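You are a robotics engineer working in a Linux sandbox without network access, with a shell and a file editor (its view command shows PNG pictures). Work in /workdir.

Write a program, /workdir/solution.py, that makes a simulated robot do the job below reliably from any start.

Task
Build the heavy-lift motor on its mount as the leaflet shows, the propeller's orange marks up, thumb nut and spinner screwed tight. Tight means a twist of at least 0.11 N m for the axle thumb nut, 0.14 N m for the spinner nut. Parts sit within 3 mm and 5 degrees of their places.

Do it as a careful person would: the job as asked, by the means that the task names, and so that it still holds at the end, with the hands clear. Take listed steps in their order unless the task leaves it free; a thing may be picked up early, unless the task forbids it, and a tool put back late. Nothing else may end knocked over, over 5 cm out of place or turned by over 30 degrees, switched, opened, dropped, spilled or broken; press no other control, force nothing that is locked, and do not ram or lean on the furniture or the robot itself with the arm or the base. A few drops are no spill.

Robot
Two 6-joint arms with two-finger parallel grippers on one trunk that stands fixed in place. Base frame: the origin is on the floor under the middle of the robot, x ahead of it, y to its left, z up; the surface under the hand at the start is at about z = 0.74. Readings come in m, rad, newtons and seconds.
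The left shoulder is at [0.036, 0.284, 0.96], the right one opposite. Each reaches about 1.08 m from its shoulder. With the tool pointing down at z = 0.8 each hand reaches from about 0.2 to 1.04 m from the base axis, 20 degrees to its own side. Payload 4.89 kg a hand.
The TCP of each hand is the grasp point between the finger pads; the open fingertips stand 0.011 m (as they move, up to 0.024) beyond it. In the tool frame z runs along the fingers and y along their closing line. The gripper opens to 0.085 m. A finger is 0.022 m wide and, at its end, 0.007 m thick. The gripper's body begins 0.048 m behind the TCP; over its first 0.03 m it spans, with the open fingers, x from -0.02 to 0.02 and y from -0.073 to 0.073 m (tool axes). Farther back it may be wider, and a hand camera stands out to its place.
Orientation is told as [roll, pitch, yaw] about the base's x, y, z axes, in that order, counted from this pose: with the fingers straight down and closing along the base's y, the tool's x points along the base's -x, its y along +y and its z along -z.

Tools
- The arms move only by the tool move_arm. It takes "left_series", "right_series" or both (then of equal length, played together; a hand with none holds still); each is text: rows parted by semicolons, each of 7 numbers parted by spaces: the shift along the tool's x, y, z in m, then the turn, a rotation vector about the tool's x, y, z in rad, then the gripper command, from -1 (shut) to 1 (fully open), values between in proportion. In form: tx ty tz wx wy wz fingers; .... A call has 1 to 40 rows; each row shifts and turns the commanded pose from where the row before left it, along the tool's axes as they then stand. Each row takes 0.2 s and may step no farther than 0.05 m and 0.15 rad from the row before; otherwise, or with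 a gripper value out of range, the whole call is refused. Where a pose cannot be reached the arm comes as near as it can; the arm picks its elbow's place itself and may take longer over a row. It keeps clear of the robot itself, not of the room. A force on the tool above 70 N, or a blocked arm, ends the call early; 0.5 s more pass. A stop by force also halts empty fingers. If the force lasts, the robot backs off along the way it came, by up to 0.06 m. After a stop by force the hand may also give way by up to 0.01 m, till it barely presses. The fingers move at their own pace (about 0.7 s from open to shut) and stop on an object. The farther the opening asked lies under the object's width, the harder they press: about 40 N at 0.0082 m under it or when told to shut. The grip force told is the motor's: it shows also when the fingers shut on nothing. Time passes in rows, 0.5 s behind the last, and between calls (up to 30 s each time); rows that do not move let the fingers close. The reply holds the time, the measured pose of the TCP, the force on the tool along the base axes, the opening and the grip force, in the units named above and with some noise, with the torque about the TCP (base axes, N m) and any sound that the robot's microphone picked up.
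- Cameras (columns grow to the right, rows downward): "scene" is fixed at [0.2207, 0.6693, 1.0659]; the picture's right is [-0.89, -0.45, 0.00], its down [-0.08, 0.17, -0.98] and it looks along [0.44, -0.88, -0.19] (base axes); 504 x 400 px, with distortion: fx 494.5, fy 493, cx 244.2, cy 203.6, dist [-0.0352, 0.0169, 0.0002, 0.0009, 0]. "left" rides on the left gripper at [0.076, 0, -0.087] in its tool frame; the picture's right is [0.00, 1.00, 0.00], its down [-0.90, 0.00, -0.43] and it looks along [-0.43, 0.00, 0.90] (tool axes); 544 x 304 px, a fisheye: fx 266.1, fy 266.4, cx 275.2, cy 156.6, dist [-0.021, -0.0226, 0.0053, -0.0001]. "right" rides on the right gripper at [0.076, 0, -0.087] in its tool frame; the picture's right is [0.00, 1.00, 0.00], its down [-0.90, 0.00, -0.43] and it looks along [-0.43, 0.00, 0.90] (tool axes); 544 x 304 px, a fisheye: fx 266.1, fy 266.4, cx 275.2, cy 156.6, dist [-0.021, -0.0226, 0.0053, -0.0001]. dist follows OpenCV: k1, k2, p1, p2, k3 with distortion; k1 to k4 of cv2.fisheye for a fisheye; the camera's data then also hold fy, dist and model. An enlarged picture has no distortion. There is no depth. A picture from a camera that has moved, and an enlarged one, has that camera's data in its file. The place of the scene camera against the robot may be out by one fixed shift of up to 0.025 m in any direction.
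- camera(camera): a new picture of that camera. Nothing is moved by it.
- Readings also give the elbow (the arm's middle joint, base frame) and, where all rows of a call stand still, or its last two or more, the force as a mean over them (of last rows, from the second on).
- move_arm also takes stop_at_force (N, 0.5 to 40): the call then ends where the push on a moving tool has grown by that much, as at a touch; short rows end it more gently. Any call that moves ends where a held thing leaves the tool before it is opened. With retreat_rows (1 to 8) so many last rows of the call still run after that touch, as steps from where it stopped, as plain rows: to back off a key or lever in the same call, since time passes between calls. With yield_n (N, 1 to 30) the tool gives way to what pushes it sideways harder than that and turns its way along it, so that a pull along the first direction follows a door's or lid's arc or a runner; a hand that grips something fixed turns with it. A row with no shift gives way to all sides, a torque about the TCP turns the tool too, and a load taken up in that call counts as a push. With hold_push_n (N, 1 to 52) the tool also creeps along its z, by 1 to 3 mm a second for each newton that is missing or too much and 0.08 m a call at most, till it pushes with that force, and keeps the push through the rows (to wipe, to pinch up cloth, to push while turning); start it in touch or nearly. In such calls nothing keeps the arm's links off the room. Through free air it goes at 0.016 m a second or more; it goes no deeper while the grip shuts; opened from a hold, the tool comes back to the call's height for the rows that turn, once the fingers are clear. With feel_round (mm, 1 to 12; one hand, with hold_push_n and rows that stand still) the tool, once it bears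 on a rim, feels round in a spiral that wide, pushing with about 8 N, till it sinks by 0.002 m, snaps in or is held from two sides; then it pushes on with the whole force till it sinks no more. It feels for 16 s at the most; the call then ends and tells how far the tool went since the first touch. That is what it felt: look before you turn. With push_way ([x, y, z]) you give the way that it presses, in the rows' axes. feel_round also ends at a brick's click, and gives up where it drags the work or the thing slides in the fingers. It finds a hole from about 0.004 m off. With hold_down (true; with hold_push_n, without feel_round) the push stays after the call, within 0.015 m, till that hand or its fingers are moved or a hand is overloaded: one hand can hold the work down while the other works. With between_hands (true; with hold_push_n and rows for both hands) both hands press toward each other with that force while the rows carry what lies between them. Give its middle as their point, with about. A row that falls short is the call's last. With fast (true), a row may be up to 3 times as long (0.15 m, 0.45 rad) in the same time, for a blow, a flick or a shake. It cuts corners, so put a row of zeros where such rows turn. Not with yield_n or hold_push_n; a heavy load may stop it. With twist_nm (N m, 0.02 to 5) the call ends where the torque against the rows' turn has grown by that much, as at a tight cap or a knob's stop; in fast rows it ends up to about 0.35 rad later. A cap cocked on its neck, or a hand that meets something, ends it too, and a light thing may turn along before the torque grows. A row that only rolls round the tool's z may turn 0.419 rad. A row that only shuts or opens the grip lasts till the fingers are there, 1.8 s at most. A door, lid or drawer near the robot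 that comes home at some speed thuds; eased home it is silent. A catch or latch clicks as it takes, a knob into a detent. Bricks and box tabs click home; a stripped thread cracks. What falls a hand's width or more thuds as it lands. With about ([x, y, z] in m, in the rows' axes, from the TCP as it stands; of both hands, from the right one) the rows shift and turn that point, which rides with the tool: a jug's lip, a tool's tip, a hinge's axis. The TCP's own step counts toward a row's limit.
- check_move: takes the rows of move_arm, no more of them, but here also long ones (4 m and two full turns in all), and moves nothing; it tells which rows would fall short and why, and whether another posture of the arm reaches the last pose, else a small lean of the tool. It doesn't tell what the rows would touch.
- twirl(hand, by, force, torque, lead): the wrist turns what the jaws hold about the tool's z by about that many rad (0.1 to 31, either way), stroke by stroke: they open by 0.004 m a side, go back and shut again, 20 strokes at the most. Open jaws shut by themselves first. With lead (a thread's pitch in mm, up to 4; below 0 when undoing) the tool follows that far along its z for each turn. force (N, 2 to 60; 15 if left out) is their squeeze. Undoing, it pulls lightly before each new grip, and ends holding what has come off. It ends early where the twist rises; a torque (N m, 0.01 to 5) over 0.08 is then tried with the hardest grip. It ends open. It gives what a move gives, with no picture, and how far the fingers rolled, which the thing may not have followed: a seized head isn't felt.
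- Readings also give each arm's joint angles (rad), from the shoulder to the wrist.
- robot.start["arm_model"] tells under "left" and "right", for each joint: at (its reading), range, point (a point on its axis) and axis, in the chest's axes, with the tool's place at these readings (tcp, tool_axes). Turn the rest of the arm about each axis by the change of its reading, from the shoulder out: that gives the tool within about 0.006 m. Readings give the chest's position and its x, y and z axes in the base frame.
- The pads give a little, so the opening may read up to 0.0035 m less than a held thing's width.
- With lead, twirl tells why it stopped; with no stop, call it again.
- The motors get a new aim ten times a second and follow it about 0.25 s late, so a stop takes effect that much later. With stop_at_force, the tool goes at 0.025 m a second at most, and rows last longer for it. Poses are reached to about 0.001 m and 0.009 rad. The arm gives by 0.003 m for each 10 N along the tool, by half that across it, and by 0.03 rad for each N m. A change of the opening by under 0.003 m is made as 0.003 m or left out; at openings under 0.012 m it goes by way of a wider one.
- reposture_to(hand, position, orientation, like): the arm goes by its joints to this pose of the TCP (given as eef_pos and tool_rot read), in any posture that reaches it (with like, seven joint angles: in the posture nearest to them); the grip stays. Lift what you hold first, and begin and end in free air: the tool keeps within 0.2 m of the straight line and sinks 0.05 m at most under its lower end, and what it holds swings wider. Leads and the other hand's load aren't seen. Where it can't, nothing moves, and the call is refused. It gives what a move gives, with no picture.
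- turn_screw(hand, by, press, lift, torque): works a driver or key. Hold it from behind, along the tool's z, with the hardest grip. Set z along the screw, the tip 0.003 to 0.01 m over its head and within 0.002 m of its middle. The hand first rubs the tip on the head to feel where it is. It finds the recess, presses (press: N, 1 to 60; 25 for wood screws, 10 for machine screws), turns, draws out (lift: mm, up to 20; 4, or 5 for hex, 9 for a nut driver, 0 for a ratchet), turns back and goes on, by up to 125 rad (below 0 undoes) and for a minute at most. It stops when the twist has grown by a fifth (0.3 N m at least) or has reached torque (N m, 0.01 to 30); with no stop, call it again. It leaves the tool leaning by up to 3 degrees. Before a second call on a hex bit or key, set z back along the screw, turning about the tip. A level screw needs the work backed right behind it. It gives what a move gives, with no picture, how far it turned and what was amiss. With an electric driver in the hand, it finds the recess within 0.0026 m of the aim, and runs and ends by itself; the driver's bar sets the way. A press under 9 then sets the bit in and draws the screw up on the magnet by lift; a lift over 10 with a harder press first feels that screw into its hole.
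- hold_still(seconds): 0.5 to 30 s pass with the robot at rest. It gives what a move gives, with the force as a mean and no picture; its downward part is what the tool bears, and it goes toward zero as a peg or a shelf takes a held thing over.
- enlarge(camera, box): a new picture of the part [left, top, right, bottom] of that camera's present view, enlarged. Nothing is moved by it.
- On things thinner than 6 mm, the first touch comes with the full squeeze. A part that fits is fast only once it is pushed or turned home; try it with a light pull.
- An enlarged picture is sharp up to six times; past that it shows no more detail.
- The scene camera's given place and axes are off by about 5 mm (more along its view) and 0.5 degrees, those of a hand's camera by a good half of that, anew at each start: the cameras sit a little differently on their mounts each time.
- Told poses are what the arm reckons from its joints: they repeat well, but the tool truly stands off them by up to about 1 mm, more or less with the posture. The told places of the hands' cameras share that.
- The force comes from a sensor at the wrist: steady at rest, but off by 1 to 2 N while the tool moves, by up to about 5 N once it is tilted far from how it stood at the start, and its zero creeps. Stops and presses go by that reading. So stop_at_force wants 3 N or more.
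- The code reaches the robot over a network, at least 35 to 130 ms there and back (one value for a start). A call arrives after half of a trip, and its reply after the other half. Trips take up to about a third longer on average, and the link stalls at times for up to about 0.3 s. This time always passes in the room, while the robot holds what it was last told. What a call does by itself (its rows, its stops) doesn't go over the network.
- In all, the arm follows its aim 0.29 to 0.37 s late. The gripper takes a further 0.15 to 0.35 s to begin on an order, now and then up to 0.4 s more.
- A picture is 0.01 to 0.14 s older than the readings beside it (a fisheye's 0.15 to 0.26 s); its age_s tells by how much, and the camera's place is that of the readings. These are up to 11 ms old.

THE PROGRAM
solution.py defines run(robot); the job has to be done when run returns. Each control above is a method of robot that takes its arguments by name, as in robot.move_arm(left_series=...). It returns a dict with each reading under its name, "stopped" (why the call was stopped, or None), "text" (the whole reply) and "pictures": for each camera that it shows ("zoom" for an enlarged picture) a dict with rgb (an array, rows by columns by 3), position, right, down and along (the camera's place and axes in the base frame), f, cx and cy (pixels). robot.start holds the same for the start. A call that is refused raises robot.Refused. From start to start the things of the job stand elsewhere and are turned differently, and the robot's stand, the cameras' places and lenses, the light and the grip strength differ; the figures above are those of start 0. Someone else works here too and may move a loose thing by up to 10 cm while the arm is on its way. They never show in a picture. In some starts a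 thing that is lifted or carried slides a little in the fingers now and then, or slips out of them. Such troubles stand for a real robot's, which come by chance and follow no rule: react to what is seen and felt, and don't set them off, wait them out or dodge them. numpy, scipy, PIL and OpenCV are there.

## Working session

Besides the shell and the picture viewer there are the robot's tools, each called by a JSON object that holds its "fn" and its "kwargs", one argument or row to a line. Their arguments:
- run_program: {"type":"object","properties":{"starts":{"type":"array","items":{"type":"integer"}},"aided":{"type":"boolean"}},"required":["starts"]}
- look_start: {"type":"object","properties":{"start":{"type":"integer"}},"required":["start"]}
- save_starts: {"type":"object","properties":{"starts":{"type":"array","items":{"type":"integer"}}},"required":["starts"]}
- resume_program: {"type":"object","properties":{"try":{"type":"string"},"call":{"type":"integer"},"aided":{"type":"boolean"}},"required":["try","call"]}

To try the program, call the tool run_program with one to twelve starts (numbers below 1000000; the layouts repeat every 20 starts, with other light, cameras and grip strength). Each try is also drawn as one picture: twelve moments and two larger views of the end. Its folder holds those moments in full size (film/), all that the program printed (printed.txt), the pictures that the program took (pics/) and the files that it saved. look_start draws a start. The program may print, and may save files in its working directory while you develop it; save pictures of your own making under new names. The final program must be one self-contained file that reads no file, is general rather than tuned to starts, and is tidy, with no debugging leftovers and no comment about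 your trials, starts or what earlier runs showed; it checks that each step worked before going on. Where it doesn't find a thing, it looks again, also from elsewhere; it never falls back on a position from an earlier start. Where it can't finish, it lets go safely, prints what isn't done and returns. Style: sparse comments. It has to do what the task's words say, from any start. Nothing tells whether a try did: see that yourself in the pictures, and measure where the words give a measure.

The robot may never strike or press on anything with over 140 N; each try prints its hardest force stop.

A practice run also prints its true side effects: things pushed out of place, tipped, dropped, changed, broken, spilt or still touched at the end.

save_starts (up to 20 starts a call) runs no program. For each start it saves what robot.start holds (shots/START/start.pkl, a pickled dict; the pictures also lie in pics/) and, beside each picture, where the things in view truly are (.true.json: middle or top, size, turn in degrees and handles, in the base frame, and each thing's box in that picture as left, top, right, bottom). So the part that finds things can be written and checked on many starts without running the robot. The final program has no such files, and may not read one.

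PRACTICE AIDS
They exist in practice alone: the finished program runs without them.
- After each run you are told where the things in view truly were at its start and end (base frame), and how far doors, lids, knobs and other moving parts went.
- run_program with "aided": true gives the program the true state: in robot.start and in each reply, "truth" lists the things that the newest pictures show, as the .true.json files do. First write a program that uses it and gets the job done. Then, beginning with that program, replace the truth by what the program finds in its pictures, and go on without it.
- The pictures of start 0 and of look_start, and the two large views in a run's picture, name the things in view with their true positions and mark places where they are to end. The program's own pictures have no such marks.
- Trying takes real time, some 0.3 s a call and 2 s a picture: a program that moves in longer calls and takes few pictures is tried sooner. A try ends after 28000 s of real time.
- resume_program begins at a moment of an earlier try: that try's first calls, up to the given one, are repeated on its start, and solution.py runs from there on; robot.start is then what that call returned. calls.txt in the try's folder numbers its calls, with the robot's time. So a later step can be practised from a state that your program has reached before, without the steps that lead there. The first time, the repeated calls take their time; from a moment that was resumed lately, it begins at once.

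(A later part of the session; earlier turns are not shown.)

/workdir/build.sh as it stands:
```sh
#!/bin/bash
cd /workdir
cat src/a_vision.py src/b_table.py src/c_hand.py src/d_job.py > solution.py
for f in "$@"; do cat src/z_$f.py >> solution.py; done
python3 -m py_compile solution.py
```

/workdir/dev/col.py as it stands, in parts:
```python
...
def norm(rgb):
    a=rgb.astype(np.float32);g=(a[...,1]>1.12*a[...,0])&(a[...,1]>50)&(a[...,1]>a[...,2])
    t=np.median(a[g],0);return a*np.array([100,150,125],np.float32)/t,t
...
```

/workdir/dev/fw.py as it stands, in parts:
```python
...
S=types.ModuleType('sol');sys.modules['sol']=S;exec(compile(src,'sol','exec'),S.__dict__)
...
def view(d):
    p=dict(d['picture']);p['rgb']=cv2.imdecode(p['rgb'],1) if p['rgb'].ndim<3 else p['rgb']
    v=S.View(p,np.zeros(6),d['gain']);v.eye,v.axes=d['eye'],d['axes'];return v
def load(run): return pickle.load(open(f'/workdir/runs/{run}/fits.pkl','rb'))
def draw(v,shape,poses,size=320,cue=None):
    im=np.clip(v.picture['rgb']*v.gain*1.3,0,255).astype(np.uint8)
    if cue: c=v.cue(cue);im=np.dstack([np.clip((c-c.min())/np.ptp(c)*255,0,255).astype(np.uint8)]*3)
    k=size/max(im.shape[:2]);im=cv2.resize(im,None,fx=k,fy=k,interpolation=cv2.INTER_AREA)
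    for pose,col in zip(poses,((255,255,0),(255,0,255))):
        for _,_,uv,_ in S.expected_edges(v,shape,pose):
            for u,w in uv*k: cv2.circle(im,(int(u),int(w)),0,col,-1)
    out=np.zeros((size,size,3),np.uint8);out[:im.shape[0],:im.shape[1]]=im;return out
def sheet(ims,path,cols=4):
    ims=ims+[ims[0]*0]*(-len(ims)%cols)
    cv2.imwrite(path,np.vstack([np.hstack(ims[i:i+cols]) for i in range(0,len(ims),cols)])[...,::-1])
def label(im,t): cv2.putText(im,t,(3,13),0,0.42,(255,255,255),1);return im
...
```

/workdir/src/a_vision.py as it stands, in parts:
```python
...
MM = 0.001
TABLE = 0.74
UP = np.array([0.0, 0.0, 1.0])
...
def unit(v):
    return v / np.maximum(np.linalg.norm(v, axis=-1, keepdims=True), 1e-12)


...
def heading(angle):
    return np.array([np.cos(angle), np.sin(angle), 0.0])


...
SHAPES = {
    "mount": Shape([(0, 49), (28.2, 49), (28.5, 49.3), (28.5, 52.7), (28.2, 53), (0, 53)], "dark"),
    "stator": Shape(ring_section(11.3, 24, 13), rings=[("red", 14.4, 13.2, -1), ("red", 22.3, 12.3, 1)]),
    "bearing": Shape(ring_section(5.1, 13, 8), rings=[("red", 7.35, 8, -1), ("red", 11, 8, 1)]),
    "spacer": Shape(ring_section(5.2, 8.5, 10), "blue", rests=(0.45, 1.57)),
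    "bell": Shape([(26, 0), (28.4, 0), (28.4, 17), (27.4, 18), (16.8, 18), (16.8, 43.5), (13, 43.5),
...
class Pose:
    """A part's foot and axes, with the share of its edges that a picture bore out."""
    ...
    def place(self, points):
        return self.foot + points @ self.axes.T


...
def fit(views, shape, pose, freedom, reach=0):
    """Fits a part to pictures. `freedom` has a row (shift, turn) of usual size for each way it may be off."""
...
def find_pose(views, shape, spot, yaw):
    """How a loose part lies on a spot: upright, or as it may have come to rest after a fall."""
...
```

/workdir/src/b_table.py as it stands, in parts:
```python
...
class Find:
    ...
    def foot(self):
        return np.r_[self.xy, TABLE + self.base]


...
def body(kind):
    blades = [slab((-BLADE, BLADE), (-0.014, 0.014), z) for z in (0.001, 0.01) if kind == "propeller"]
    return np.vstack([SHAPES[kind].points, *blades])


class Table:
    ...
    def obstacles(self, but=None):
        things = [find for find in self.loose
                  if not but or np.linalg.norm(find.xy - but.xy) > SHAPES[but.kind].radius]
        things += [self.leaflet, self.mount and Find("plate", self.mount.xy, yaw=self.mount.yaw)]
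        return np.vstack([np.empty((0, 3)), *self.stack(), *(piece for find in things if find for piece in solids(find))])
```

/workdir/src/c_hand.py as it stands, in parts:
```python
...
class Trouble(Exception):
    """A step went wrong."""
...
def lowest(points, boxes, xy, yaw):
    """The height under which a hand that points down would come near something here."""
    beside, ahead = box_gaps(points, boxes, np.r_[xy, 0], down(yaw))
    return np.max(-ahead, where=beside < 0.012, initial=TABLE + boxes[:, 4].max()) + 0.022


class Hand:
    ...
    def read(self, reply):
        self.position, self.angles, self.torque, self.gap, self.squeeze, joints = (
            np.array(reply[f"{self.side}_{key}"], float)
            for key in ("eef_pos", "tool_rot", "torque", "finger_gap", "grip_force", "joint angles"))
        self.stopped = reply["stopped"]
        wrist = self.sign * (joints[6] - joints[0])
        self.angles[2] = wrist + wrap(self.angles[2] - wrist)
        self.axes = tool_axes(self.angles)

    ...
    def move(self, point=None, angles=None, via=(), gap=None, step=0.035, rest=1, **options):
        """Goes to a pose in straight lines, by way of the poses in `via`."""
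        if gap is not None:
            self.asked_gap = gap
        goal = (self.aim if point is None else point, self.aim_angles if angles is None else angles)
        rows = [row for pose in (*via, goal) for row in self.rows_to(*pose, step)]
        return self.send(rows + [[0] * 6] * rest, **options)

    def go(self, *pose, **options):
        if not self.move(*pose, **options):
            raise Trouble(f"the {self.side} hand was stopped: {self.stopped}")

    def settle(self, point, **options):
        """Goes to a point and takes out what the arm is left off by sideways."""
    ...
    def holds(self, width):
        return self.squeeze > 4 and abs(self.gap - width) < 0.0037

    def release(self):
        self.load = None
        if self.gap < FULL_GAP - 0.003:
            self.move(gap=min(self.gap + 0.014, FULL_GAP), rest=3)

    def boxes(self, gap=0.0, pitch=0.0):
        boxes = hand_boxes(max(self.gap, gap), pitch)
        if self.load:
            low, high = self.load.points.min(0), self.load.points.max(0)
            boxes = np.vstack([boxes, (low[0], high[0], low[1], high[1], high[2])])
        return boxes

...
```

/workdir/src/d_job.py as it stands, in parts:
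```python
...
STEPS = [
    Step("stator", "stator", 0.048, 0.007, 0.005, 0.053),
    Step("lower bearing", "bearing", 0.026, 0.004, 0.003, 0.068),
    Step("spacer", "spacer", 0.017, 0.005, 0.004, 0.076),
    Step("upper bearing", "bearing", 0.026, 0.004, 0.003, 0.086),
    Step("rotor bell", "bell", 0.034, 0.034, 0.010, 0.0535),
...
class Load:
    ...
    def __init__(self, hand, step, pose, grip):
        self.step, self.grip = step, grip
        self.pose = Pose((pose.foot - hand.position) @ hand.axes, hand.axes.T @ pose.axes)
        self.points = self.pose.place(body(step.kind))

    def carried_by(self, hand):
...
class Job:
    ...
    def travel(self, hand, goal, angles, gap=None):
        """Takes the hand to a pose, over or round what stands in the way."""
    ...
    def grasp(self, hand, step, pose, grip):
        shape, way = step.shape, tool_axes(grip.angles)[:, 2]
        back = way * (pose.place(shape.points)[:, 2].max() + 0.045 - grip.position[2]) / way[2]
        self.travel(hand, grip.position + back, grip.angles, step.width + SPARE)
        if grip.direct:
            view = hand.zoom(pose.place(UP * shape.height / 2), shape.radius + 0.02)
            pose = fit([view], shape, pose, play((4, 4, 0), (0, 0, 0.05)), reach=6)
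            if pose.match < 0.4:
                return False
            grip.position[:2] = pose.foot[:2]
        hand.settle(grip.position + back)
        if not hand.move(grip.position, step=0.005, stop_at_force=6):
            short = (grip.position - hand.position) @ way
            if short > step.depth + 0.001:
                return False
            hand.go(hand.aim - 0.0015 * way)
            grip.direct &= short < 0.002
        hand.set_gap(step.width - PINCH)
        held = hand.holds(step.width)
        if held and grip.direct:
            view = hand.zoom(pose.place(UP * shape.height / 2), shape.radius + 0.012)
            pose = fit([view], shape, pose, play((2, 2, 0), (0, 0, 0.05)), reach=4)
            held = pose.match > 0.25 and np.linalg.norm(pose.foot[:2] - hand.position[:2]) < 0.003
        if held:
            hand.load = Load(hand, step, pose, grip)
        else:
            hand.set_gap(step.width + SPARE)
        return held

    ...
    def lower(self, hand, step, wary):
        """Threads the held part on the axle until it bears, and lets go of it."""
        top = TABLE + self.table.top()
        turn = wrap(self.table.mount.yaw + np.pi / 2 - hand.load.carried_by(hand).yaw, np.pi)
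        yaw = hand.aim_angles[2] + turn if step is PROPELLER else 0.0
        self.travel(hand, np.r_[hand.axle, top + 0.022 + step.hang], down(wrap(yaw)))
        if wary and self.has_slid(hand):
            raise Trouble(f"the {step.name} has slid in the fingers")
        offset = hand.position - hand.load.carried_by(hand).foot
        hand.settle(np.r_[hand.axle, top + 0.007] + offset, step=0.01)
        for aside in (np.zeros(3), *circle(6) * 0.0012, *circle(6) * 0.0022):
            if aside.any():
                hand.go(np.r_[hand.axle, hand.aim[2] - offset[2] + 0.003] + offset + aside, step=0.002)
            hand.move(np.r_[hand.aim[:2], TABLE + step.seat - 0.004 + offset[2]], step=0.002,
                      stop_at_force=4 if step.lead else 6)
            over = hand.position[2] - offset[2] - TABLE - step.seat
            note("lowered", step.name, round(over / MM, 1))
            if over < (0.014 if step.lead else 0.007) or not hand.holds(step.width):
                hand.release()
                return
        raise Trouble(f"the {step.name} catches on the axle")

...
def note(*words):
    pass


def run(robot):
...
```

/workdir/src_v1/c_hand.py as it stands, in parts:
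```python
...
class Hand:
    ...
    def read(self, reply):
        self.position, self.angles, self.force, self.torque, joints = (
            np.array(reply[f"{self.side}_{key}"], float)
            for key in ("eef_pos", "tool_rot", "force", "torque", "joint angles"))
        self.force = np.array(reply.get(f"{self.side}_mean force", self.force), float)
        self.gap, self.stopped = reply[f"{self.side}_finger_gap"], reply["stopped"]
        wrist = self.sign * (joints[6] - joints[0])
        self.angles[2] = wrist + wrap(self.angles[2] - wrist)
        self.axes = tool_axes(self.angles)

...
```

```bash
cd /workdir && python3 - <<'E'
p='src/a_vision.py';s=open(p).read()
s=s.replace('''"blue", rests=(0.45, 1.57))''','''"blue", [("dark", 5.6, 10, 1)], rests=(0.45, 1.57))''')
open(p,'w').write(s)
p='src/c_hand.py';s=open(p).read()
s=s.replace("self.position, self.angles, self.torque, self.gap","self.position, self.angles, self.force, self.gap").replace('"tool_rot", "torque", ','"tool_rot", "force", ')
open(p,'w').write(s)
p='src/d_job.py';s=open(p).read()
a=s.index("        hand.settle(np.r_[hand.axle, top + 0.007] + offset, step=0.01)");b=s.index('        raise Trouble(f"the {step.name} catches on the axle")')
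s=s[:a]+'''        start, aside = np.r_[hand.axle, top + 0.007] + offset, np.zeros(3)
        for attempt in range(10):
            hand.settle(start + aside, step=0.01)
            unloaded = hand.force
            hand.move(np.r_[hand.aim[:2], TABLE + step.seat - 0.004 + offset[2]], step=0.002,
                      stop_at_force=4 if step.lead else 6)
            over = hand.position[2] - offset[2] - TABLE - step.seat
            note("lowered", step.name, round(over / MM, 1))
            if over < (0.014 if step.lead else 0.007) or not hand.holds(step.width):
                hand.release()
                return
            push = (hand.force - unloaded) * (1, 1, 0)
            if np.linalg.norm(push) > 2:
                aside += MM * unit(push)
            else:
                aside = MM * np.sqrt(attempt + 1) * heading(2.4 * attempt)
            hand.go(hand.aim + 0.005 * UP, step=0.002)
            start[2] = hand.aim[2]
'''+s[b:]
s=s.replace('''        self.points = self.pose.place(body(step.kind))
''','''        if grip.direct:
            self.pose.foot[1] = np.clip(self.pose.foot[1], -0.7 * MM, 0.7 * MM)  # the jaws centre it
        self.points = self.pose.place(body(step.kind))
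''')
open(p,'w').write(s)
E
grep -n "\.torque" src/*.py; ./build.sh dbg
cat > dev/t_neg.py <<'E'
import sys,glob,os;sys.path.insert(0,'dev')
from fw import *
out=[]
for d in sorted(glob.glob('runs/019_start*')):
    F=[f for f in load(os.path.basename(d)) if f['kind']=='bearing' and f['who'].endswith('is_on')][0]
    vs=[view(v) for v in F['views']];foot=np.r_[F['start'][0][:2],0.816]
    p=S.fit(vs,S.SHAPES['spacer'],S.Pose(foot),F['freedom'],F['reach']);q=S.find_pose(vs,S.SHAPES['spacer'],foot+[0,0,0.008],0)
    out.append((round(p.match,2),round(q.match,2)))
print(np.array(out).T)
E
python3 dev/t_neg.py
```

```text
[[0.31 0.3  0.35 0.33 0.3  0.35 0.35 0.32 0.29 0.33 0.32 0.36]
 [0.43 0.4  0.44 0.44 0.39 0.44 0.44 0.43 0.44 0.44 0.44 0.44]]
```

```bash
cd /workdir && cat > src/z_drop.py <<'E'


# practice only: lets parts fall, to exercise the recovery
_lower, _dropped = Job.lower, set()
_CHANCE = {"stator": 0.4, "bearing": 0.15, "spacer": 0.5, "bell": 0.7, "nut": 0.7, "propeller": 0.7, "spinner": 0.6}


def _dropping_lower(self, hand, step, wary):
    rng = np.random.default_rng([int(self.robot.start["left_eef_pos"][0] * 1e4), int(self.robot.start["pictures"]["left"]["rgb"].sum()), STEPS.index(step)])
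    if step.name not in _dropped and rng.random() < _CHANCE[step.kind]:
        _dropped.add(step.name)
        share = max(rng.uniform(-0.8, 1.0), 0)
        goal = np.r_[hand.aim[:2] + share * (hand.axle - hand.aim[:2]), 0]
        goal[2] = max(lowest(self.table.obstacles(), hand.boxes(), goal[:2], hand.aim_angles[2]) + 0.03 * (step is PROPELLER), rng.uniform(0.84, 0.92))
        self.travel(hand, goal, hand.aim_angles)
        angles = hand.aim_angles
        hand.go(angles=angles + [rng.uniform(-0.2, 0.2), rng.uniform(-0.35, 0.35), 0])
        hand.move(gap=hand.gap + 0.02, rest=5)
        hand.go(angles=angles)
        note("INJECT", step.name, "share %.2f" % share, goal)
        raise Trouble("the held thing left the tool")
    return _lower(self, hand, step, wary)


Job.lower = _dropping_lower
E
./build.sh dbg drop
```

```text
(no output)
```

{"fn": "run_program", "kwargs": {
  "starts": [52,53,54,55,56,57,58,59,60,61],
  "aided": true
}}

```text
start 52: the program ran to its end; ended at 1160 s after 466 calls; force stops 0; side effects: none; picture: runs/020_start52/film.png
truly, at the start (base frame, m): wound stator middle [0.627, -0.236, 0.747], turned -90.0 degrees; ball bearing middle [0.579, 0.101, 0.744], turned -32.0 degrees; bearing spacer middle [0.682, 0.014, 0.745], turned 14.0 degrees; ball bearing middle [0.666, 0.185, 0.744], turned 92.0 degrees; rotor bell middle [0.689, 0.085, 0.769], turned -170.0 degrees; two-blade propeller middle [0.636, -0.404, 0.744], turned -29.0 degrees; axle thumb nut middle [0.754, 0.071, 0.753], turned 100.0 degrees; spinner nut middle [0.739, -0.268, 0.758], turned 82.0 degrees
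truly, at the end (base frame, m): wound stator middle [0.625, -0.08, 0.8], turned -90.0 degrees; rotor bell middle [0.625, -0.08, 0.822], turned -148.0 degrees; two-blade propeller middle [0.625, -0.081, 0.841], turned -90.0 degrees; axle thumb nut middle [0.625, -0.08, 0.851], turned 132.0 degrees; spinner nut middle [0.625, -0.08, 0.864], turned -167.0 degrees
The motor is built.

start 53: the program ran to its end; ended at 1335 s after 633 calls; force stops 0; side effects: none; picture: runs/020_start53/film.png
truly, at the start (base frame, m): wound stator middle [0.543, -0.022, 0.747], turned 35.0 degrees; ball bearing middle [0.706, 0.087, 0.744], turned -160.0 degrees; bearing spacer middle [0.473, 0.031, 0.745], turned 3.0 degrees; ball bearing middle [0.632, 0.102, 0.744], turned 33.0 degrees; rotor bell middle [0.46, -0.199, 0.769], turned -101.0 degrees; two-blade propeller middle [0.657, -0.252, 0.744], turned -147.0 degrees; axle thumb nut middle [0.668, 0.163, 0.753], turned -170.0 degrees; spinner nut middle [0.783, -0.435, 0.758], turned -63.0 degrees
truly, at the end (base frame, m): wound stator middle [0.625, -0.13, 0.8], turned 35.0 degrees; ball bearing middle [0.625, -0.13, 0.83], turned -161.0 degrees; bearing spacer middle [0.625, -0.13, 0.821], turned 11.0 degrees; ball bearing middle [0.625, -0.13, 0.812], turned 33.0 degrees; rotor bell middle [0.389, -0.268, 0.762], turned -19.0 degrees; two-blade propeller middle [0.657, -0.252, 0.744], turned -147.0 degrees; axle thumb nut middle [0.668, 0.163, 0.753], turned -170.0 degrees; spinner nut middle [0.783, -0.435, 0.758], turned -63.0 degrees
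Stopped: the right hand was stopped: stopped in row 3 (right hand): the held thing left the tool; the commanded pose is now the measured one. Not done: rotor bell, thumb nut, propeller, spinner.

start 54: the program ran to its end; ended at 795 s after 400 calls; force stops 0; side effects: none; picture: runs/020_start54/film.png
truly, at the start (base frame, m): wound stator middle [0.659, -0.176, 0.747], turned -89.0 degrees; ball bearing middle [0.602, -0.005, 0.744], turned -127.0 degrees; bearing spacer middle [0.7, -0.005, 0.745], turned 85.0 degrees; ball bearing middle [0.659, 0.184, 0.744], turned -23.0 degrees; rotor bell middle [0.508, -0.257, 0.769], turned 14.0 degrees; two-blade propeller middle [0.678, -0.457, 0.744], turned 129.0 degrees; axle thumb nut middle [0.764, -0.038, 0.753], turned 66.0 degrees; spinner nut middle [0.753, -0.245, 0.758], turned -87.0 degrees
truly, at the end (base frame, m): wound stator middle [0.675, -0.08, 0.8], turned 160.0 degrees; ball bearing middle [0.675, -0.08, 0.83], turned -118.0 degrees; ball bearing middle [0.675, -0.08, 0.812], turned -22.0 degrees; rotor bell middle [0.669, -0.079, 0.842], turned 7.0 degrees; two-blade propeller middle [0.678, -0.457, 0.744], turned 129.0 degrees; axle thumb nut middle [0.764, -0.038, 0.753], turned 66.0 degrees; spinner nut middle [0.753, -0.245, 0.758], turned -87.0 degrees
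Stopped: the rotor bell was not found. Not done: rotor bell, thumb nut, propeller, spinner.

start 55: the program ran to its end; ended at 4931 s after 2485 calls; force stops 0; side effects: none; picture: runs/020_start55/film.png
truly, at the start (base frame, m): wound stator middle [0.499, 0.179, 0.747], turned 178.0 degrees; ball bearing middle [0.59, 0.284, 0.744], turned 83.0 degrees; bearing spacer middle [0.663, 0.157, 0.745], turned 70.0 degrees; ball bearing middle [0.512, 0.079, 0.744], turned -41.0 degrees; rotor bell middle [0.659, -0.141, 0.769], turned 29.0 degrees; two-blade propeller middle [0.731, 0.131, 0.744], turned -86.0 degrees; axle thumb nut middle [0.577, 0.16, 0.753], turned 108.0 degrees; spinner nut middle [0.536, -0.035, 0.758], turned 152.0 degrees
truly, at the end (base frame, m): wound stator middle [0.625, 0.07, 0.8], turned 174.0 degrees; rotor bell middle [0.625, 0.07, 0.822], turned -164.0 degrees; two-blade propeller middle [0.726, 0.088, 0.744], turned -106.0 degrees; axle thumb nut middle [0.625, 0.07, 0.851], turned -80.0 degrees; spinner nut middle [0.536, -0.035, 0.758], turned 152.0 degrees
Stopped: the propeller could not be taken up. Not done: propeller, spinner.

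start 56: the program ran to its end; ended at 5978 s after 2842 calls; force stops 0; side effects: none; picture: runs/020_start56/film.png
truly, at the start (base frame, m): wound stator middle [0.6, 0.28, 0.747], turned 156.0 degrees; ball bearing middle [0.746, 0.092, 0.744], turned -133.0 degrees; bearing spacer middle [0.736, 0.169, 0.745], turned -5.0 degrees; ball bearing middle [0.841, -0.144, 0.744], turned -108.0 degrees; rotor bell middle [0.654, -0.263, 0.769], turned -167.0 degrees; two-blade propeller middle [0.731, -0.079, 0.744], turned -98.0 degrees; axle thumb nut middle [0.776, 0.27, 0.753], turned 9.0 degrees; spinner nut middle [0.548, 0.02, 0.758], turned 5.0 degrees
truly, at the end (base frame, m): wound stator middle [0.675, 0.02, 0.8], turned 156.0 degrees; ball bearing middle [0.675, 0.02, 0.812], turned -137.0 degrees; bearing spacer middle [0.675, 0.02, 0.821], turned -106.0 degrees; ball bearing middle [0.878, -0.139, 0.753], turned -90.0 degrees; rotor bell middle [0.654, -0.263, 0.769], turned -167.0 degrees; two-blade propeller middle [0.731, -0.079, 0.744], turned -98.0 degrees; axle thumb nut middle [0.776, 0.27, 0.753], turned 9.0 degrees; spinner nut middle [0.548, 0.02, 0.758], turned 5.0 degrees
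Stopped: the upper bearing could not be taken up. Not done: upper bearing, rotor bell, thumb nut, propeller, spinner.

start 57: the program ran to its end; ended at 1016 s after 485 calls; force stops 0; side effects: none; picture: runs/020_start57/film.png
truly, at the start (base frame, m): wound stator middle [0.828, -0.186, 0.747], turned 20.0 degrees; ball bearing middle [0.821, 0.199, 0.744], turned -56.0 degrees; bearing spacer middle [0.711, 0.055, 0.745], turned 45.0 degrees; ball bearing middle [0.571, -0.064, 0.744], turned -49.0 degrees; rotor bell middle [0.745, -0.283, 0.769], turned 85.0 degrees; two-blade propeller middle [0.724, -0.466, 0.744], turned 163.0 degrees; axle thumb nut middle [0.667, 0.07, 0.753], turned 37.0 degrees; spinner nut middle [0.697, -0.172, 0.758], turned -145.0 degrees
truly, at the end (base frame, m): wound stator middle [0.725, -0.08, 0.8], turned 20.0 degrees; ball bearing middle [0.725, -0.08, 0.812], turned -56.0 degrees; bearing spacer middle [0.725, -0.08, 0.821], turned 44.0 degrees; ball bearing middle [0.725, -0.08, 0.83], turned -126.0 degrees; rotor bell middle [0.404, -0.24, 0.762], turned 65.0 degrees; two-blade propeller middle [0.724, -0.466, 0.744], turned 163.0 degrees; axle thumb nut middle [0.667, 0.07, 0.753], turned 37.0 degrees; spinner nut middle [0.697, -0.172, 0.758], turned -145.0 degrees
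Stopped: the right hand was stopped: stopped in row 2 (right hand): the held thing left the tool; the commanded pose is now the measured one. Not done: rotor bell, thumb nut, propeller, spinner.

start 58: the program ran to its end; ended at 1420 s after 595 calls; force stops 0; side effects: none; picture: runs/020_start58/film.png
truly, at the start (base frame, m): wound stator middle [0.582, -0.004, 0.747], turned 102.0 degrees; ball bearing middle [0.436, 0.119, 0.744], turned -48.0 degrees; bearing spacer middle [0.828, -0.07, 0.745], turned -33.0 degrees; ball bearing middle [0.706, 0.235, 0.744], turned 8.0 degrees; rotor bell middle [0.624, -0.179, 0.769], turned -5.0 degrees; two-blade propeller middle [0.569, -0.465, 0.744], turned 1.0 degrees; axle thumb nut middle [0.692, -0.235, 0.753], turned 139.0 degrees; spinner nut middle [0.798, -0.156, 0.758], turned 168.0 degrees; leaflet middle [0.958, -0.014, 0.873], turned -90.0 degrees
truly, at the end (base frame, m): wound stator middle [0.675, -0.08, 0.8], turned 102.0 degrees; ball bearing middle [0.675, -0.08, 0.83], turned -47.0 degrees; rotor bell middle [0.675, -0.079, 0.822], turned -11.0 degrees; two-blade propeller middle [0.675, -0.079, 0.841], turned 92.0 degrees; axle thumb nut middle [0.675, -0.08, 0.851], turned -173.0 degrees; spinner nut middle [0.675, -0.079, 0.864], turned -23.0 degrees
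The motor is built.

start 59: the program ran to its end; ended at 5317 s after 2485 calls; force stops 0; side effects: none; picture: runs/020_start59/film.png
truly, at the start (base frame, m): wound stator middle [0.725, 0.179, 0.747], turned 155.0 degrees; ball bearing middle [0.683, 0.348, 0.744], turned 169.0 degrees; bearing spacer middle [0.513, 0.142, 0.745], turned 92.0 degrees; ball bearing middle [0.469, 0.217, 0.744], turned 166.0 degrees; rotor bell middle [0.511, -0.055, 0.769], turned 54.0 degrees; two-blade propeller middle [0.687, -0.356, 0.744], turned 57.0 degrees; axle thumb nut middle [0.699, 0.259, 0.753], turned 16.0 degrees; spinner nut middle [0.617, 0.111, 0.758], turned -59.0 degrees
truly, at the end (base frame, m): wound stator middle [0.675, 0.02, 0.8], turned 154.0 degrees; rotor bell middle [0.675, 0.02, 0.822], turned 54.0 degrees; two-blade propeller middle [0.699, -0.064, 0.744], turned 29.0 degrees; axle thumb nut middle [0.675, 0.02, 0.851], turned 8.0 degrees; spinner nut middle [0.62, 0.12, 0.758], turned -57.0 degrees
Stopped: the propeller could not be taken up. Not done: propeller, spinner.

start 60: the program ran to its end; ended at 1153 s after 482 calls; force stops 0; side effects: none; picture: runs/020_start60/film.png
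truly, at the start (base frame, m): wound stator middle [0.537, -0.125, 0.747], turned 132.0 degrees; ball bearing middle [0.766, 0.215, 0.744], turned 156.0 degrees; bearing spacer middle [0.701, -0.004, 0.745], turned -33.0 degrees; ball bearing middle [0.508, 0.081, 0.744], turned -27.0 degrees; rotor bell middle [0.599, 0.126, 0.769], turned 80.0 degrees; two-blade propeller middle [0.57, -0.358, 0.744], turned 98.0 degrees; axle thumb nut middle [0.67, 0.171, 0.753], turned -62.0 degrees; spinner nut middle [0.69, -0.17, 0.758], turned 135.0 degrees
truly, at the end (base frame, m): wound stator middle [0.625, -0.03, 0.8], turned 132.0 degrees; rotor bell middle [0.625, -0.03, 0.822], turned -52.0 degrees; two-blade propeller middle [0.625, -0.03, 0.841], turned 90.0 degrees; axle thumb nut middle [0.625, -0.03, 0.851], turned -19.0 degrees; spinner nut middle [0.625, -0.03, 0.864], turned -93.0 degrees
The motor is built.

start 61: the program ran to its end; ended at 4616 s after 2400 calls; force stops 0; side effects: none; picture: runs/020_start61/film.png
truly, at the start (base frame, m): wound stator middle [0.759, -0.189, 0.747], turned -94.0 degrees; ball bearing middle [0.704, 0.187, 0.744], turned -12.0 degrees; bearing spacer middle [0.571, 0.07, 0.745], turned -161.0 degrees; ball bearing middle [0.532, -0.24, 0.744], turned 170.0 degrees; rotor bell middle [0.748, 0.016, 0.769], turned 73.0 degrees; two-blade propeller middle [0.816, -0.363, 0.744], turned -150.0 degrees; axle thumb nut middle [0.544, 0.194, 0.753], turned 165.0 degrees; spinner nut middle [0.569, -0.038, 0.758], turned -47.0 degrees
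truly, at the end (base frame, m): wound stator middle [0.625, -0.13, 0.8], turned -94.0 degrees; rotor bell middle [0.625, -0.13, 0.822], turned 73.0 degrees; two-blade propeller middle [0.611, -0.268, 0.744], turned -175.0 degrees; axle thumb nut middle [0.625, -0.13, 0.851], turned 151.0 degrees; spinner nut middle [0.562, -0.028, 0.758], turned -23.0 degrees
Stopped: the propeller could not be taken up. Not done: propeller, spinner.
```

```bash
cd /workdir
for s in 53 54 55 56 57 59 61; do echo "== $s"; python3 dev/brief.py runs/020_start$s/log.txt 150 | sed 's/np\.//g' | awk -v s=$s '/INJECT/{buf=""} {buf=buf"\n"$0} END{print buf}' | head -11; done
```

```text
== 53

 197: # INJECT rotor bell share 0.00 [ 0.4594 -0.1996 0.8743]
 200: <bell [0.386,-0.274,0.762] z[0.714,0.81] y-14.0 tilt 112>
 211: # pose bell moved [-6. -6.4] at [ 0.4018 -0.2527 0.7729] tilt 111.9 match 0.80
 211: # grip rotor bell (([ 0.4018, -0.2527, 0.7729]), (1.95)) (([0. , 0.25 , 0.9045]), (1.1), False, (35.8))
 214: 214 move_ r fetch>grasp t424.8 [0.3908,-0.2683,0.808] [-0.007,0.248,0.907] gap 0.0432 19.0 STOP stopped in row 11 (right hand): touch
 215: 215 move_ r look_over>straighten t425.7 [0.3932,-0.2633,0.828] [-0.005,0.251,0.902] gap 0.0448 0.0 STOP stopped in row 2 (right hand): DROP
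 220: <bell [0.387,-0.272,0.762] z[0.714,0.81] y-20.0 tilt 111>
 228: # pose bell moved [-6.6 -5. ] at [ 0.4039 -0.2512 0.7734] tilt 111.0 match 0.77
 228: # grip rotor bell (([ 0.4039, -0.2512, 0.7734]), (1.94)) (([0. , 0.25 , 0.8802]), (1.1), False, (40.4))
 231: 231 move_ r fetch>grasp t467.7 [0.3903,-0.2678,0.8093] [-0.002,0.251,0.879] gap 0.0409 19.6 STOP stopped in row 11 (right hand): touch
== 54

 186: # INJECT rotor bell share 1.00 [ 0.6742 -0.0818 0.9143]
 189: <stator [0.675,-0.08,0.8] z[0.793,0.807] y160.0 tilt 180> <bell [0.669,-0.079,0.842] z[0.805,0.88] y7.0 tilt 18>
 230: # TROUBLE the rotor bell was not found
 272: # TROUBLE the rotor bell was not found
 314: # TROUBLE the rotor bell was not found
 356: # TROUBLE the rotor bell was not found
 398: # TROUBLE the rotor bell was not found
== 55

 407: # INJECT propeller share 0.51 [0.6775 0.0998 0.9113]
 410: <propeller [0.726,0.088,0.744] z[0.74,0.748] y-106.0 tilt 180>
 423: # pose propeller moved [ 2. -2.] at [0.728 0.0835 0.742 ] tilt 28.3 match 0.24
 423: # grip propeller None None
 429: # pose propeller moved [1.9 2.9] at [0.7277 0.0915 0.7464] tilt 21.0 match 0.24
 429: # grip propeller None None
 435: # pose propeller moved [ 7.3 -0. ] at [0.7308 0.0881 0.743 ] tilt 28.3 match 0.24
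 435: # grip propeller None None
 478: # pose propeller moved [-1. 4.2] at [0.7256 0.0933 0.7463] tilt 32.2 match 0.24
 478: # grip propeller None None
== 56

 203: # INJECT spacer share 0.77 [0.6886 0.0545 0.891 ]
 206: <spacer [0.872,0.032,0.749] z[0.737,0.761] y-28.0 tilt 90>
 217: # pose spacer moved [-0.3 0.4] at [0.8693 0.0286 0.7491] tilt 91.3 match 0.90
 217: # grip spacer (([0.8693, 0.0286, 0.7491]), (1.59)) (([ 0. , 0. , -2.0736]), (1.1), False_, (45.8))
 230: <spacer [0.644,0.235,0.745] z[0.74,0.75] y-106.0 tilt 180>
 244: <spacer [0.675,0.02,0.873] z[0.867,0.878] y-106.0 tilt 180>
 249: <spacer [0.675,0.02,0.821] z[0.816,0.826] y-106.0 tilt 180>
 258: # pose bearing moved [ 6.2 13. ] at [ 0.8797 -0.1355 0.7394] tilt 18.5 match 0.15
 258: # grip upper bearing None None
 264: # pose bearing moved [-3.7 12.2] at [ 0.869 -0.136 0.7596] tilt 31.8 match 0.16
== 57

 212: # INJECT rotor bell share 0.34 [ 0.7394 -0.2144 0.8708]
 215: <bell [0.609,-0.246,0.762] z[0.723,0.801] y89.0 tilt 112>
 220: # astray rotor bell match 0.47 tilt 2.199 bottom 17.9 [-9.5805 -0.1927]
 234: # pose bell moved [-2.2 -7.7] at [ 0.6036 -0.2193 0.7718] tilt 108.7 match 0.52
 234: # grip rotor bell (([ 0.6036, -0.2193, 0.7718]), (1.9)) (([ 0. , -0.5 , 1.7829]), (1.1), False, (17.9))
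 240: 240 move_ r set_down>straighten t451.7 [0.6184,-0.2888,0.8316] [-0.004,-0.431,1.781] gap 0.0299 0.0 STOP stopped in row 5 (right hand): DROP
 244: <bell [0.611,-0.257,0.762] z[0.721,0.803] y79.0 tilt 112>
 255: # pose bell moved [-1.2 -9.1] at [ 0.6066 -0.2313 0.7732] tilt 111.6 match 0.78
 255: # grip rotor bell (([ 0.6066, -0.2313, 0.7732]), (1.95)) (([ 0. , -0.5 , 1.78]), (1.1), False, (19.1))
 280: 280 move_ r _dropping_lower>lower t554.2 [0.5405,-0.2291,0.913] [-0.007,0.004,-0.004] gap 0.0304 0.0 STOP stopped in row 7 (right hand): DROP ++ heard
== 59

 360: # INJECT propeller share 0.88 [ 0.676 -0.0262 0.9391]
 363: <propeller [0.699,-0.064,0.744] z[0.74,0.748] y29.0 tilt 180>
 376: # pose propeller moved [-2.5 0.3] at [ 0.6935 -0.0642 0.747 ] tilt 26.1 match 0.21
 376: # grip propeller None None
 382: # pose propeller moved [-3.6 7.4] at [ 0.6934 -0.0583 0.7452] tilt 24.3 match 0.19
 382: # grip propeller None None
 388: # pose propeller moved [ 2.3 -0.2] at [ 0.7002 -0.0629 0.7495] tilt 21.3 match 0.18
 388: # grip propeller None None
 432: # pose propeller moved [ 0. -1.6] at [ 0.6965 -0.065 0.7575] tilt 19.7 match 0.20
 432: # grip propeller None None
== 61

 322: # INJECT propeller share 0.98 [ 0.6285 -0.1354 0.9386]
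 325: <propeller [0.611,-0.268,0.744] z[0.74,0.748] y-175.0 tilt 180>
 338: # pose propeller moved [3.6 0.3] at [ 0.6138 -0.2684 0.7464] tilt 21.8 match 0.24
 338: # grip propeller None None
 344: # pose propeller moved [-0.4 7.6] at [ 0.6074 -0.2624 0.7458] tilt 23.5 match 0.21
 344: # grip propeller None None
 350: # pose propeller moved [ 0.8 -5.5] at [ 0.6089 -0.2722 0.7448] tilt 30.1 match 0.26
 350: # grip propeller None None
 393: # pose propeller moved [ 3.7 -0.6] at [ 0.6143 -0.2689 0.7451] tilt 24.0 match 0.21
 393: # grip propeller None None
```

```bash
cd /workdir && cat > dev/seg.sh <<'E'
#!/bin/bash
# seg.sh run from to
awk -v a=$2 -v b=$3 '/^[0-9]+ /{n=$1} n>=a&&n<=b' /workdir/runs/$1/log.txt | grep -v '^# finds' | grep -v '^[0-9]* \(enlar\|camer\) [^<]*$' | sed -e 's/  */ /g; s/ move_//; s/ t[0-9.]* / /; s/stopped in row \([0-9]*\) ([a-z]* hand):/r\1/; s/the held thing left.*measured one/DROP/; s/np\.//g; s/ T-\?[0-9.]* / /' | cut -c1-${4:-170}
E
chmod +x dev/seg.sh; dev/seg.sh 020_start57 234 244;  dev/seg.sh 020_start57 255 266 | head -14; echo; dev/seg.sh 020_start53 212 215; for s in 52 58 60; do echo == $s; python3 dev/brief.py runs/020_start$s/log.txt 110 | grep 'INJECT\|TROUBLE\|STOP\|grip' | sed 's/np\.//g; s/(\[.*\]), (\(.*\)))* ((/ \1 /' | cut -c1-100; done
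```

```text
# pose bell moved [-2.2 -7.7] at [ 0.6036 -0.2193 0.7718] tilt 108.7 match 0.52
# grip rotor bell (([ 0.6036, -0.2193, 0.7718]), (1.9)) (([ 0. , -0.5 , 1.7829]), (1.1), False, (17.9))
235 r fetch>grasp [0.6191,-0.295,0.8442] [0.0,-0.501,1.784] F[1.3,-0.1,-0.1] gap 0.0452 0.0
236 r grasp>settle [0.6207,-0.2955,0.8441] [0.0,-0.501,1.782] F[1.3,0.1,-0.6] gap 0.0452 0.1
237 r grasp>settle [0.6202,-0.2945,0.8439] [0.0,-0.501,1.782] F[1.0,0.2,-0.3] gap 0.0452 0.0
238 r fetch>grasp [0.6112,-0.2557,0.7704] [0.0,-0.501,1.782] F[1.2,-0.1,0.2] gap 0.0452 0.1
239 r grasp>set_gap [0.6112,-0.2556,0.7704] [0.0,-0.501,1.782] F[1.3,0.0,0.1] gap 0.0337 17.3
240 r set_down>straighten [0.6184,-0.2888,0.8316] [-0.004,-0.431,1.781] F[0.7,0.2,-0.5] gap 0.0299 0.0 STOP r5 DROP
# TROUBLE the right hand was stopped: r5 DROP
241 r clear>release [0.6185,-0.2887,0.8316] [-0.002,-0.429,1.781] F[0.9,0.3,-0.5] gap 0.044 0.1
242 r look_over>straighten [0.6241,-0.3173,0.8958] [0.002,0.0,1.778] F[-0.7,-0.7,0.1] gap 0.044 0.0
243 r clear>look_over [0.6189,-0.2884,0.9695] [0.0,-0.005,-0.002] F[-0.3,-0.5,-0.4] gap 0.0852 0.2
244 camer r plan>look <bell [0.611,-0.257,0.762] z[0.721,0.803] y79.0 tilt 112>
# pose bell moved [-1.2 -9.1] at [ 0.6066 -0.2313 0.7732] tilt 111.6 match 0.78
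# grip rotor bell (([ 0.6066, -0.2313, 0.7732]), (1.95)) (([ 0. , -0.5 , 1.78]), (1.1), False, (19.1))
256 r fetch>grasp [0.623,-0.3072,0.8442] [-0.002,-0.497,1.784] F[1.1,0.3,0.0] gap 0.0452 0.2
257 r grasp>settle [0.6229,-0.3071,0.844] [-0.002,-0.497,1.784] F[1.0,0.3,0.0] gap 0.0452 0.1
258 r fetch>grasp [0.6142,-0.2677,0.7694] [-0.002,-0.497,1.784] F[1.2,-0.1,0.4] gap 0.0452 0.0
259 r grasp>set_gap [0.6138,-0.2672,0.7695] [-0.002,-0.497,1.784] F[1.4,0.1,0.1] gap 0.0332 17.9
260 r set_down>straighten [0.6209,-0.2998,0.8312] [0.004,-0.004,1.778] F[-0.4,0.0,-0.9] gap 0.0332 17.3
261 r fetch>set_down [0.4404,-0.3203,0.8124] [-0.002,1.096,-1.602] F[2.9,-0.1,-1.8] gap 0.0332 17.3
262 r fetch>set_down [0.4406,-0.3199,0.7873] [-0.002,1.096,-1.602] F[3.0,0.2,-0.9] gap 0.0332 17.4 STOP r14 touch
263 r fetch>set_down [0.4405,-0.32,0.7881] [-0.002,1.096,-1.602] F[2.7,-0.2,-2.0] gap 0.0332 17.2
264 r set_down>release [0.4405,-0.32,0.7882] [-0.002,1.096,-1.602] F[2.8,-0.2,-1.0] gap 0.0467 0.1
265 r set_down>straighten [0.4381,-0.3834,0.8204] [0.003,0.002,-1.601] F[-0.5,-0.2,0.3] gap 0.0467 0.0
266 r fetch>look_over [0.4379,-0.3829,0.8296] [0.004,0.004,-1.599] F[-0.1,-0.6,-0.2] gap 0.0467 0.1

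212 r fetch>grasp [0.3956,-0.2609,0.8442] [-0.007,0.249,0.908] F[0.7,0.6,0.5] gap 0.0448 0.0
213 r grasp>settle [0.3956,-0.261,0.8442] [-0.005,0.247,0.908] F[0.7,0.4,0.3] gap 0.0448 0.0
214 r fetch>grasp [0.3908,-0.2683,0.808] [-0.007,0.248,0.907] F[-2.9,-1.7,12.8] gap 0.0432 19.0 STOP r11 touch
215 r look_over>straighten [0.3932,-0.2633,0.828] [-0.005,0.251,0.902] F[0.7,0.1,-0.6] gap 0.0448 0.0 STOP r2 DROP
# TROUBLE the right hand was stopped: r2 DROP
== 52
 112: # INJECT spacer share 0.81 [ 0.6365 -0.0625 0.8924]
 127: # grip spacer ( 1.56) [ 0. , 0. , -2.4203]), (1.1), False_, (35.5))
 201: # INJECT rotor bell share 0.86 [ 0.6346 -0.0573 0.9144]
 216: # grip rotor bell ( 1.95) [ 0. , -0.5 , -1.1572]), (1.1), False, (27.5))
 269: # INJECT thumb nut share 0.00 [0.7546 0.0706 0.8681]
 333: # INJECT propeller share 0.00 [ 0.6364 -0.4056 0.85 ]
 387: # INJECT spinner share 0.22 [ 0.7149 -0.228 0.8568]
 401: # grip spinner ( 1.56) [ 0. , -0.25 , 2.4127]), (1.1), False, (16.3))
== 58
 59: 59 move_ r _dropping_lower>lower t107.4 [0.5824,-0.0036,0.8453] [0.0,-0.002,0.002] gap 0.044 0.
 133: # INJECT spacer share 0.00 [ 0.828 -0.0685 0.8567]
 206: # INJECT rotor bell share 0.49 [ 0.6488 -0.1298 0.9135]
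 263: # INJECT thumb nut share 0.05 [ 0.6912 -0.2268 0.8967]
 285: # grip thumb nut ( 1.39) [ 0. , -0.5 , -2.0573]), (0.89), False, (10.9))
 310: # TROUBLE the thumb nut has slid in the fingers
 335: # TROUBLE the thumb nut has slid in the fingers
 402: # INJECT propeller share 0.00 [ 0.5692 -0.4649 0.8456]
 458: # INJECT spinner share 0.00 [ 0.7979 -0.1558 0.8718]
 472: # grip spinner ( 2.11) [ 0. , -0.5 , 0.9192]), (1.1), False, (23.7))
 478: 478 move_ r fetch>set_down t1078.9 [0.7376,-0.2722,0.8041] [0.003,-0.003,-0.551] gap 0.0308 0.
 502: # grip spinner ( 2.49) [ 0. , -0.5 , -0.1231]), (1.1), False, (31.9))
 520: # grip spinner ( 1.54) [ 0. , -0.5 , 2.1138]), (1.04), False, (10.9))
== 60
 170: # INJECT rotor bell share 0.34 [0.5833 0.1317 0.9138]
 194: # grip rotor bell ( 1.96) [ 0. , -0.5 , -2.5715]), (1.1), False, (19.9))
 255: # INJECT thumb nut share 0.00 [0.6703 0.1707 0.8838]
 279: # grip thumb nut ( 1.39) [ 0. , -0.25 , 0.5331]), (1.1), False, (9.7))
 347: # INJECT propeller share 0.96 [ 0.6238 -0.0414 0.9395]
 400: # INJECT spinner share 0.52 [ 0.6571 -0.0959 0.9015]
 414: # grip spinner ( 1.55) [ 0. , -0.5 , -2.3348]), (1.05), False, (13.2))
```

```bash
cd /workdir && python3 - <<'E'
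import sys;sys.path.insert(0,'dev')
from fw import *
ims=[]
def add(run,f,k=2):
    for d in f['views'][:k]: ims.append(label(draw(view(d),S.SHAPES[f['kind']],[S.Pose(*f['out'])] if f['kind']!='stator' else []),f"{run[4:]} {f['n']} {f['who'][-9:]} {f['out'][2]:.2f}"))
F=load('020_start54')
st=[f for f in F if f['kind']=='stator' and 'locate' in f['who']]
add('020_start54',st[0],1);add('020_start54',st[-1],1)
add('020_start54',[f for f in F if f['kind']=='bell' and 'is_on>pose' in f['who']][0])
F=load('020_start57');add('020_start57',[f for f in F if f['n']==234][0])
F=load('020_start56');add('020_start56',[f for f in F if f['n']==258][0])
F=load('020_start55');add('020_start55',[f for f in F if f['n']==423][0]);add('020_start55',[f for f in F if f['kind']=='propeller'][0])
sheet(ims,'dev/out.png')
E
```

```text
(no output)
```

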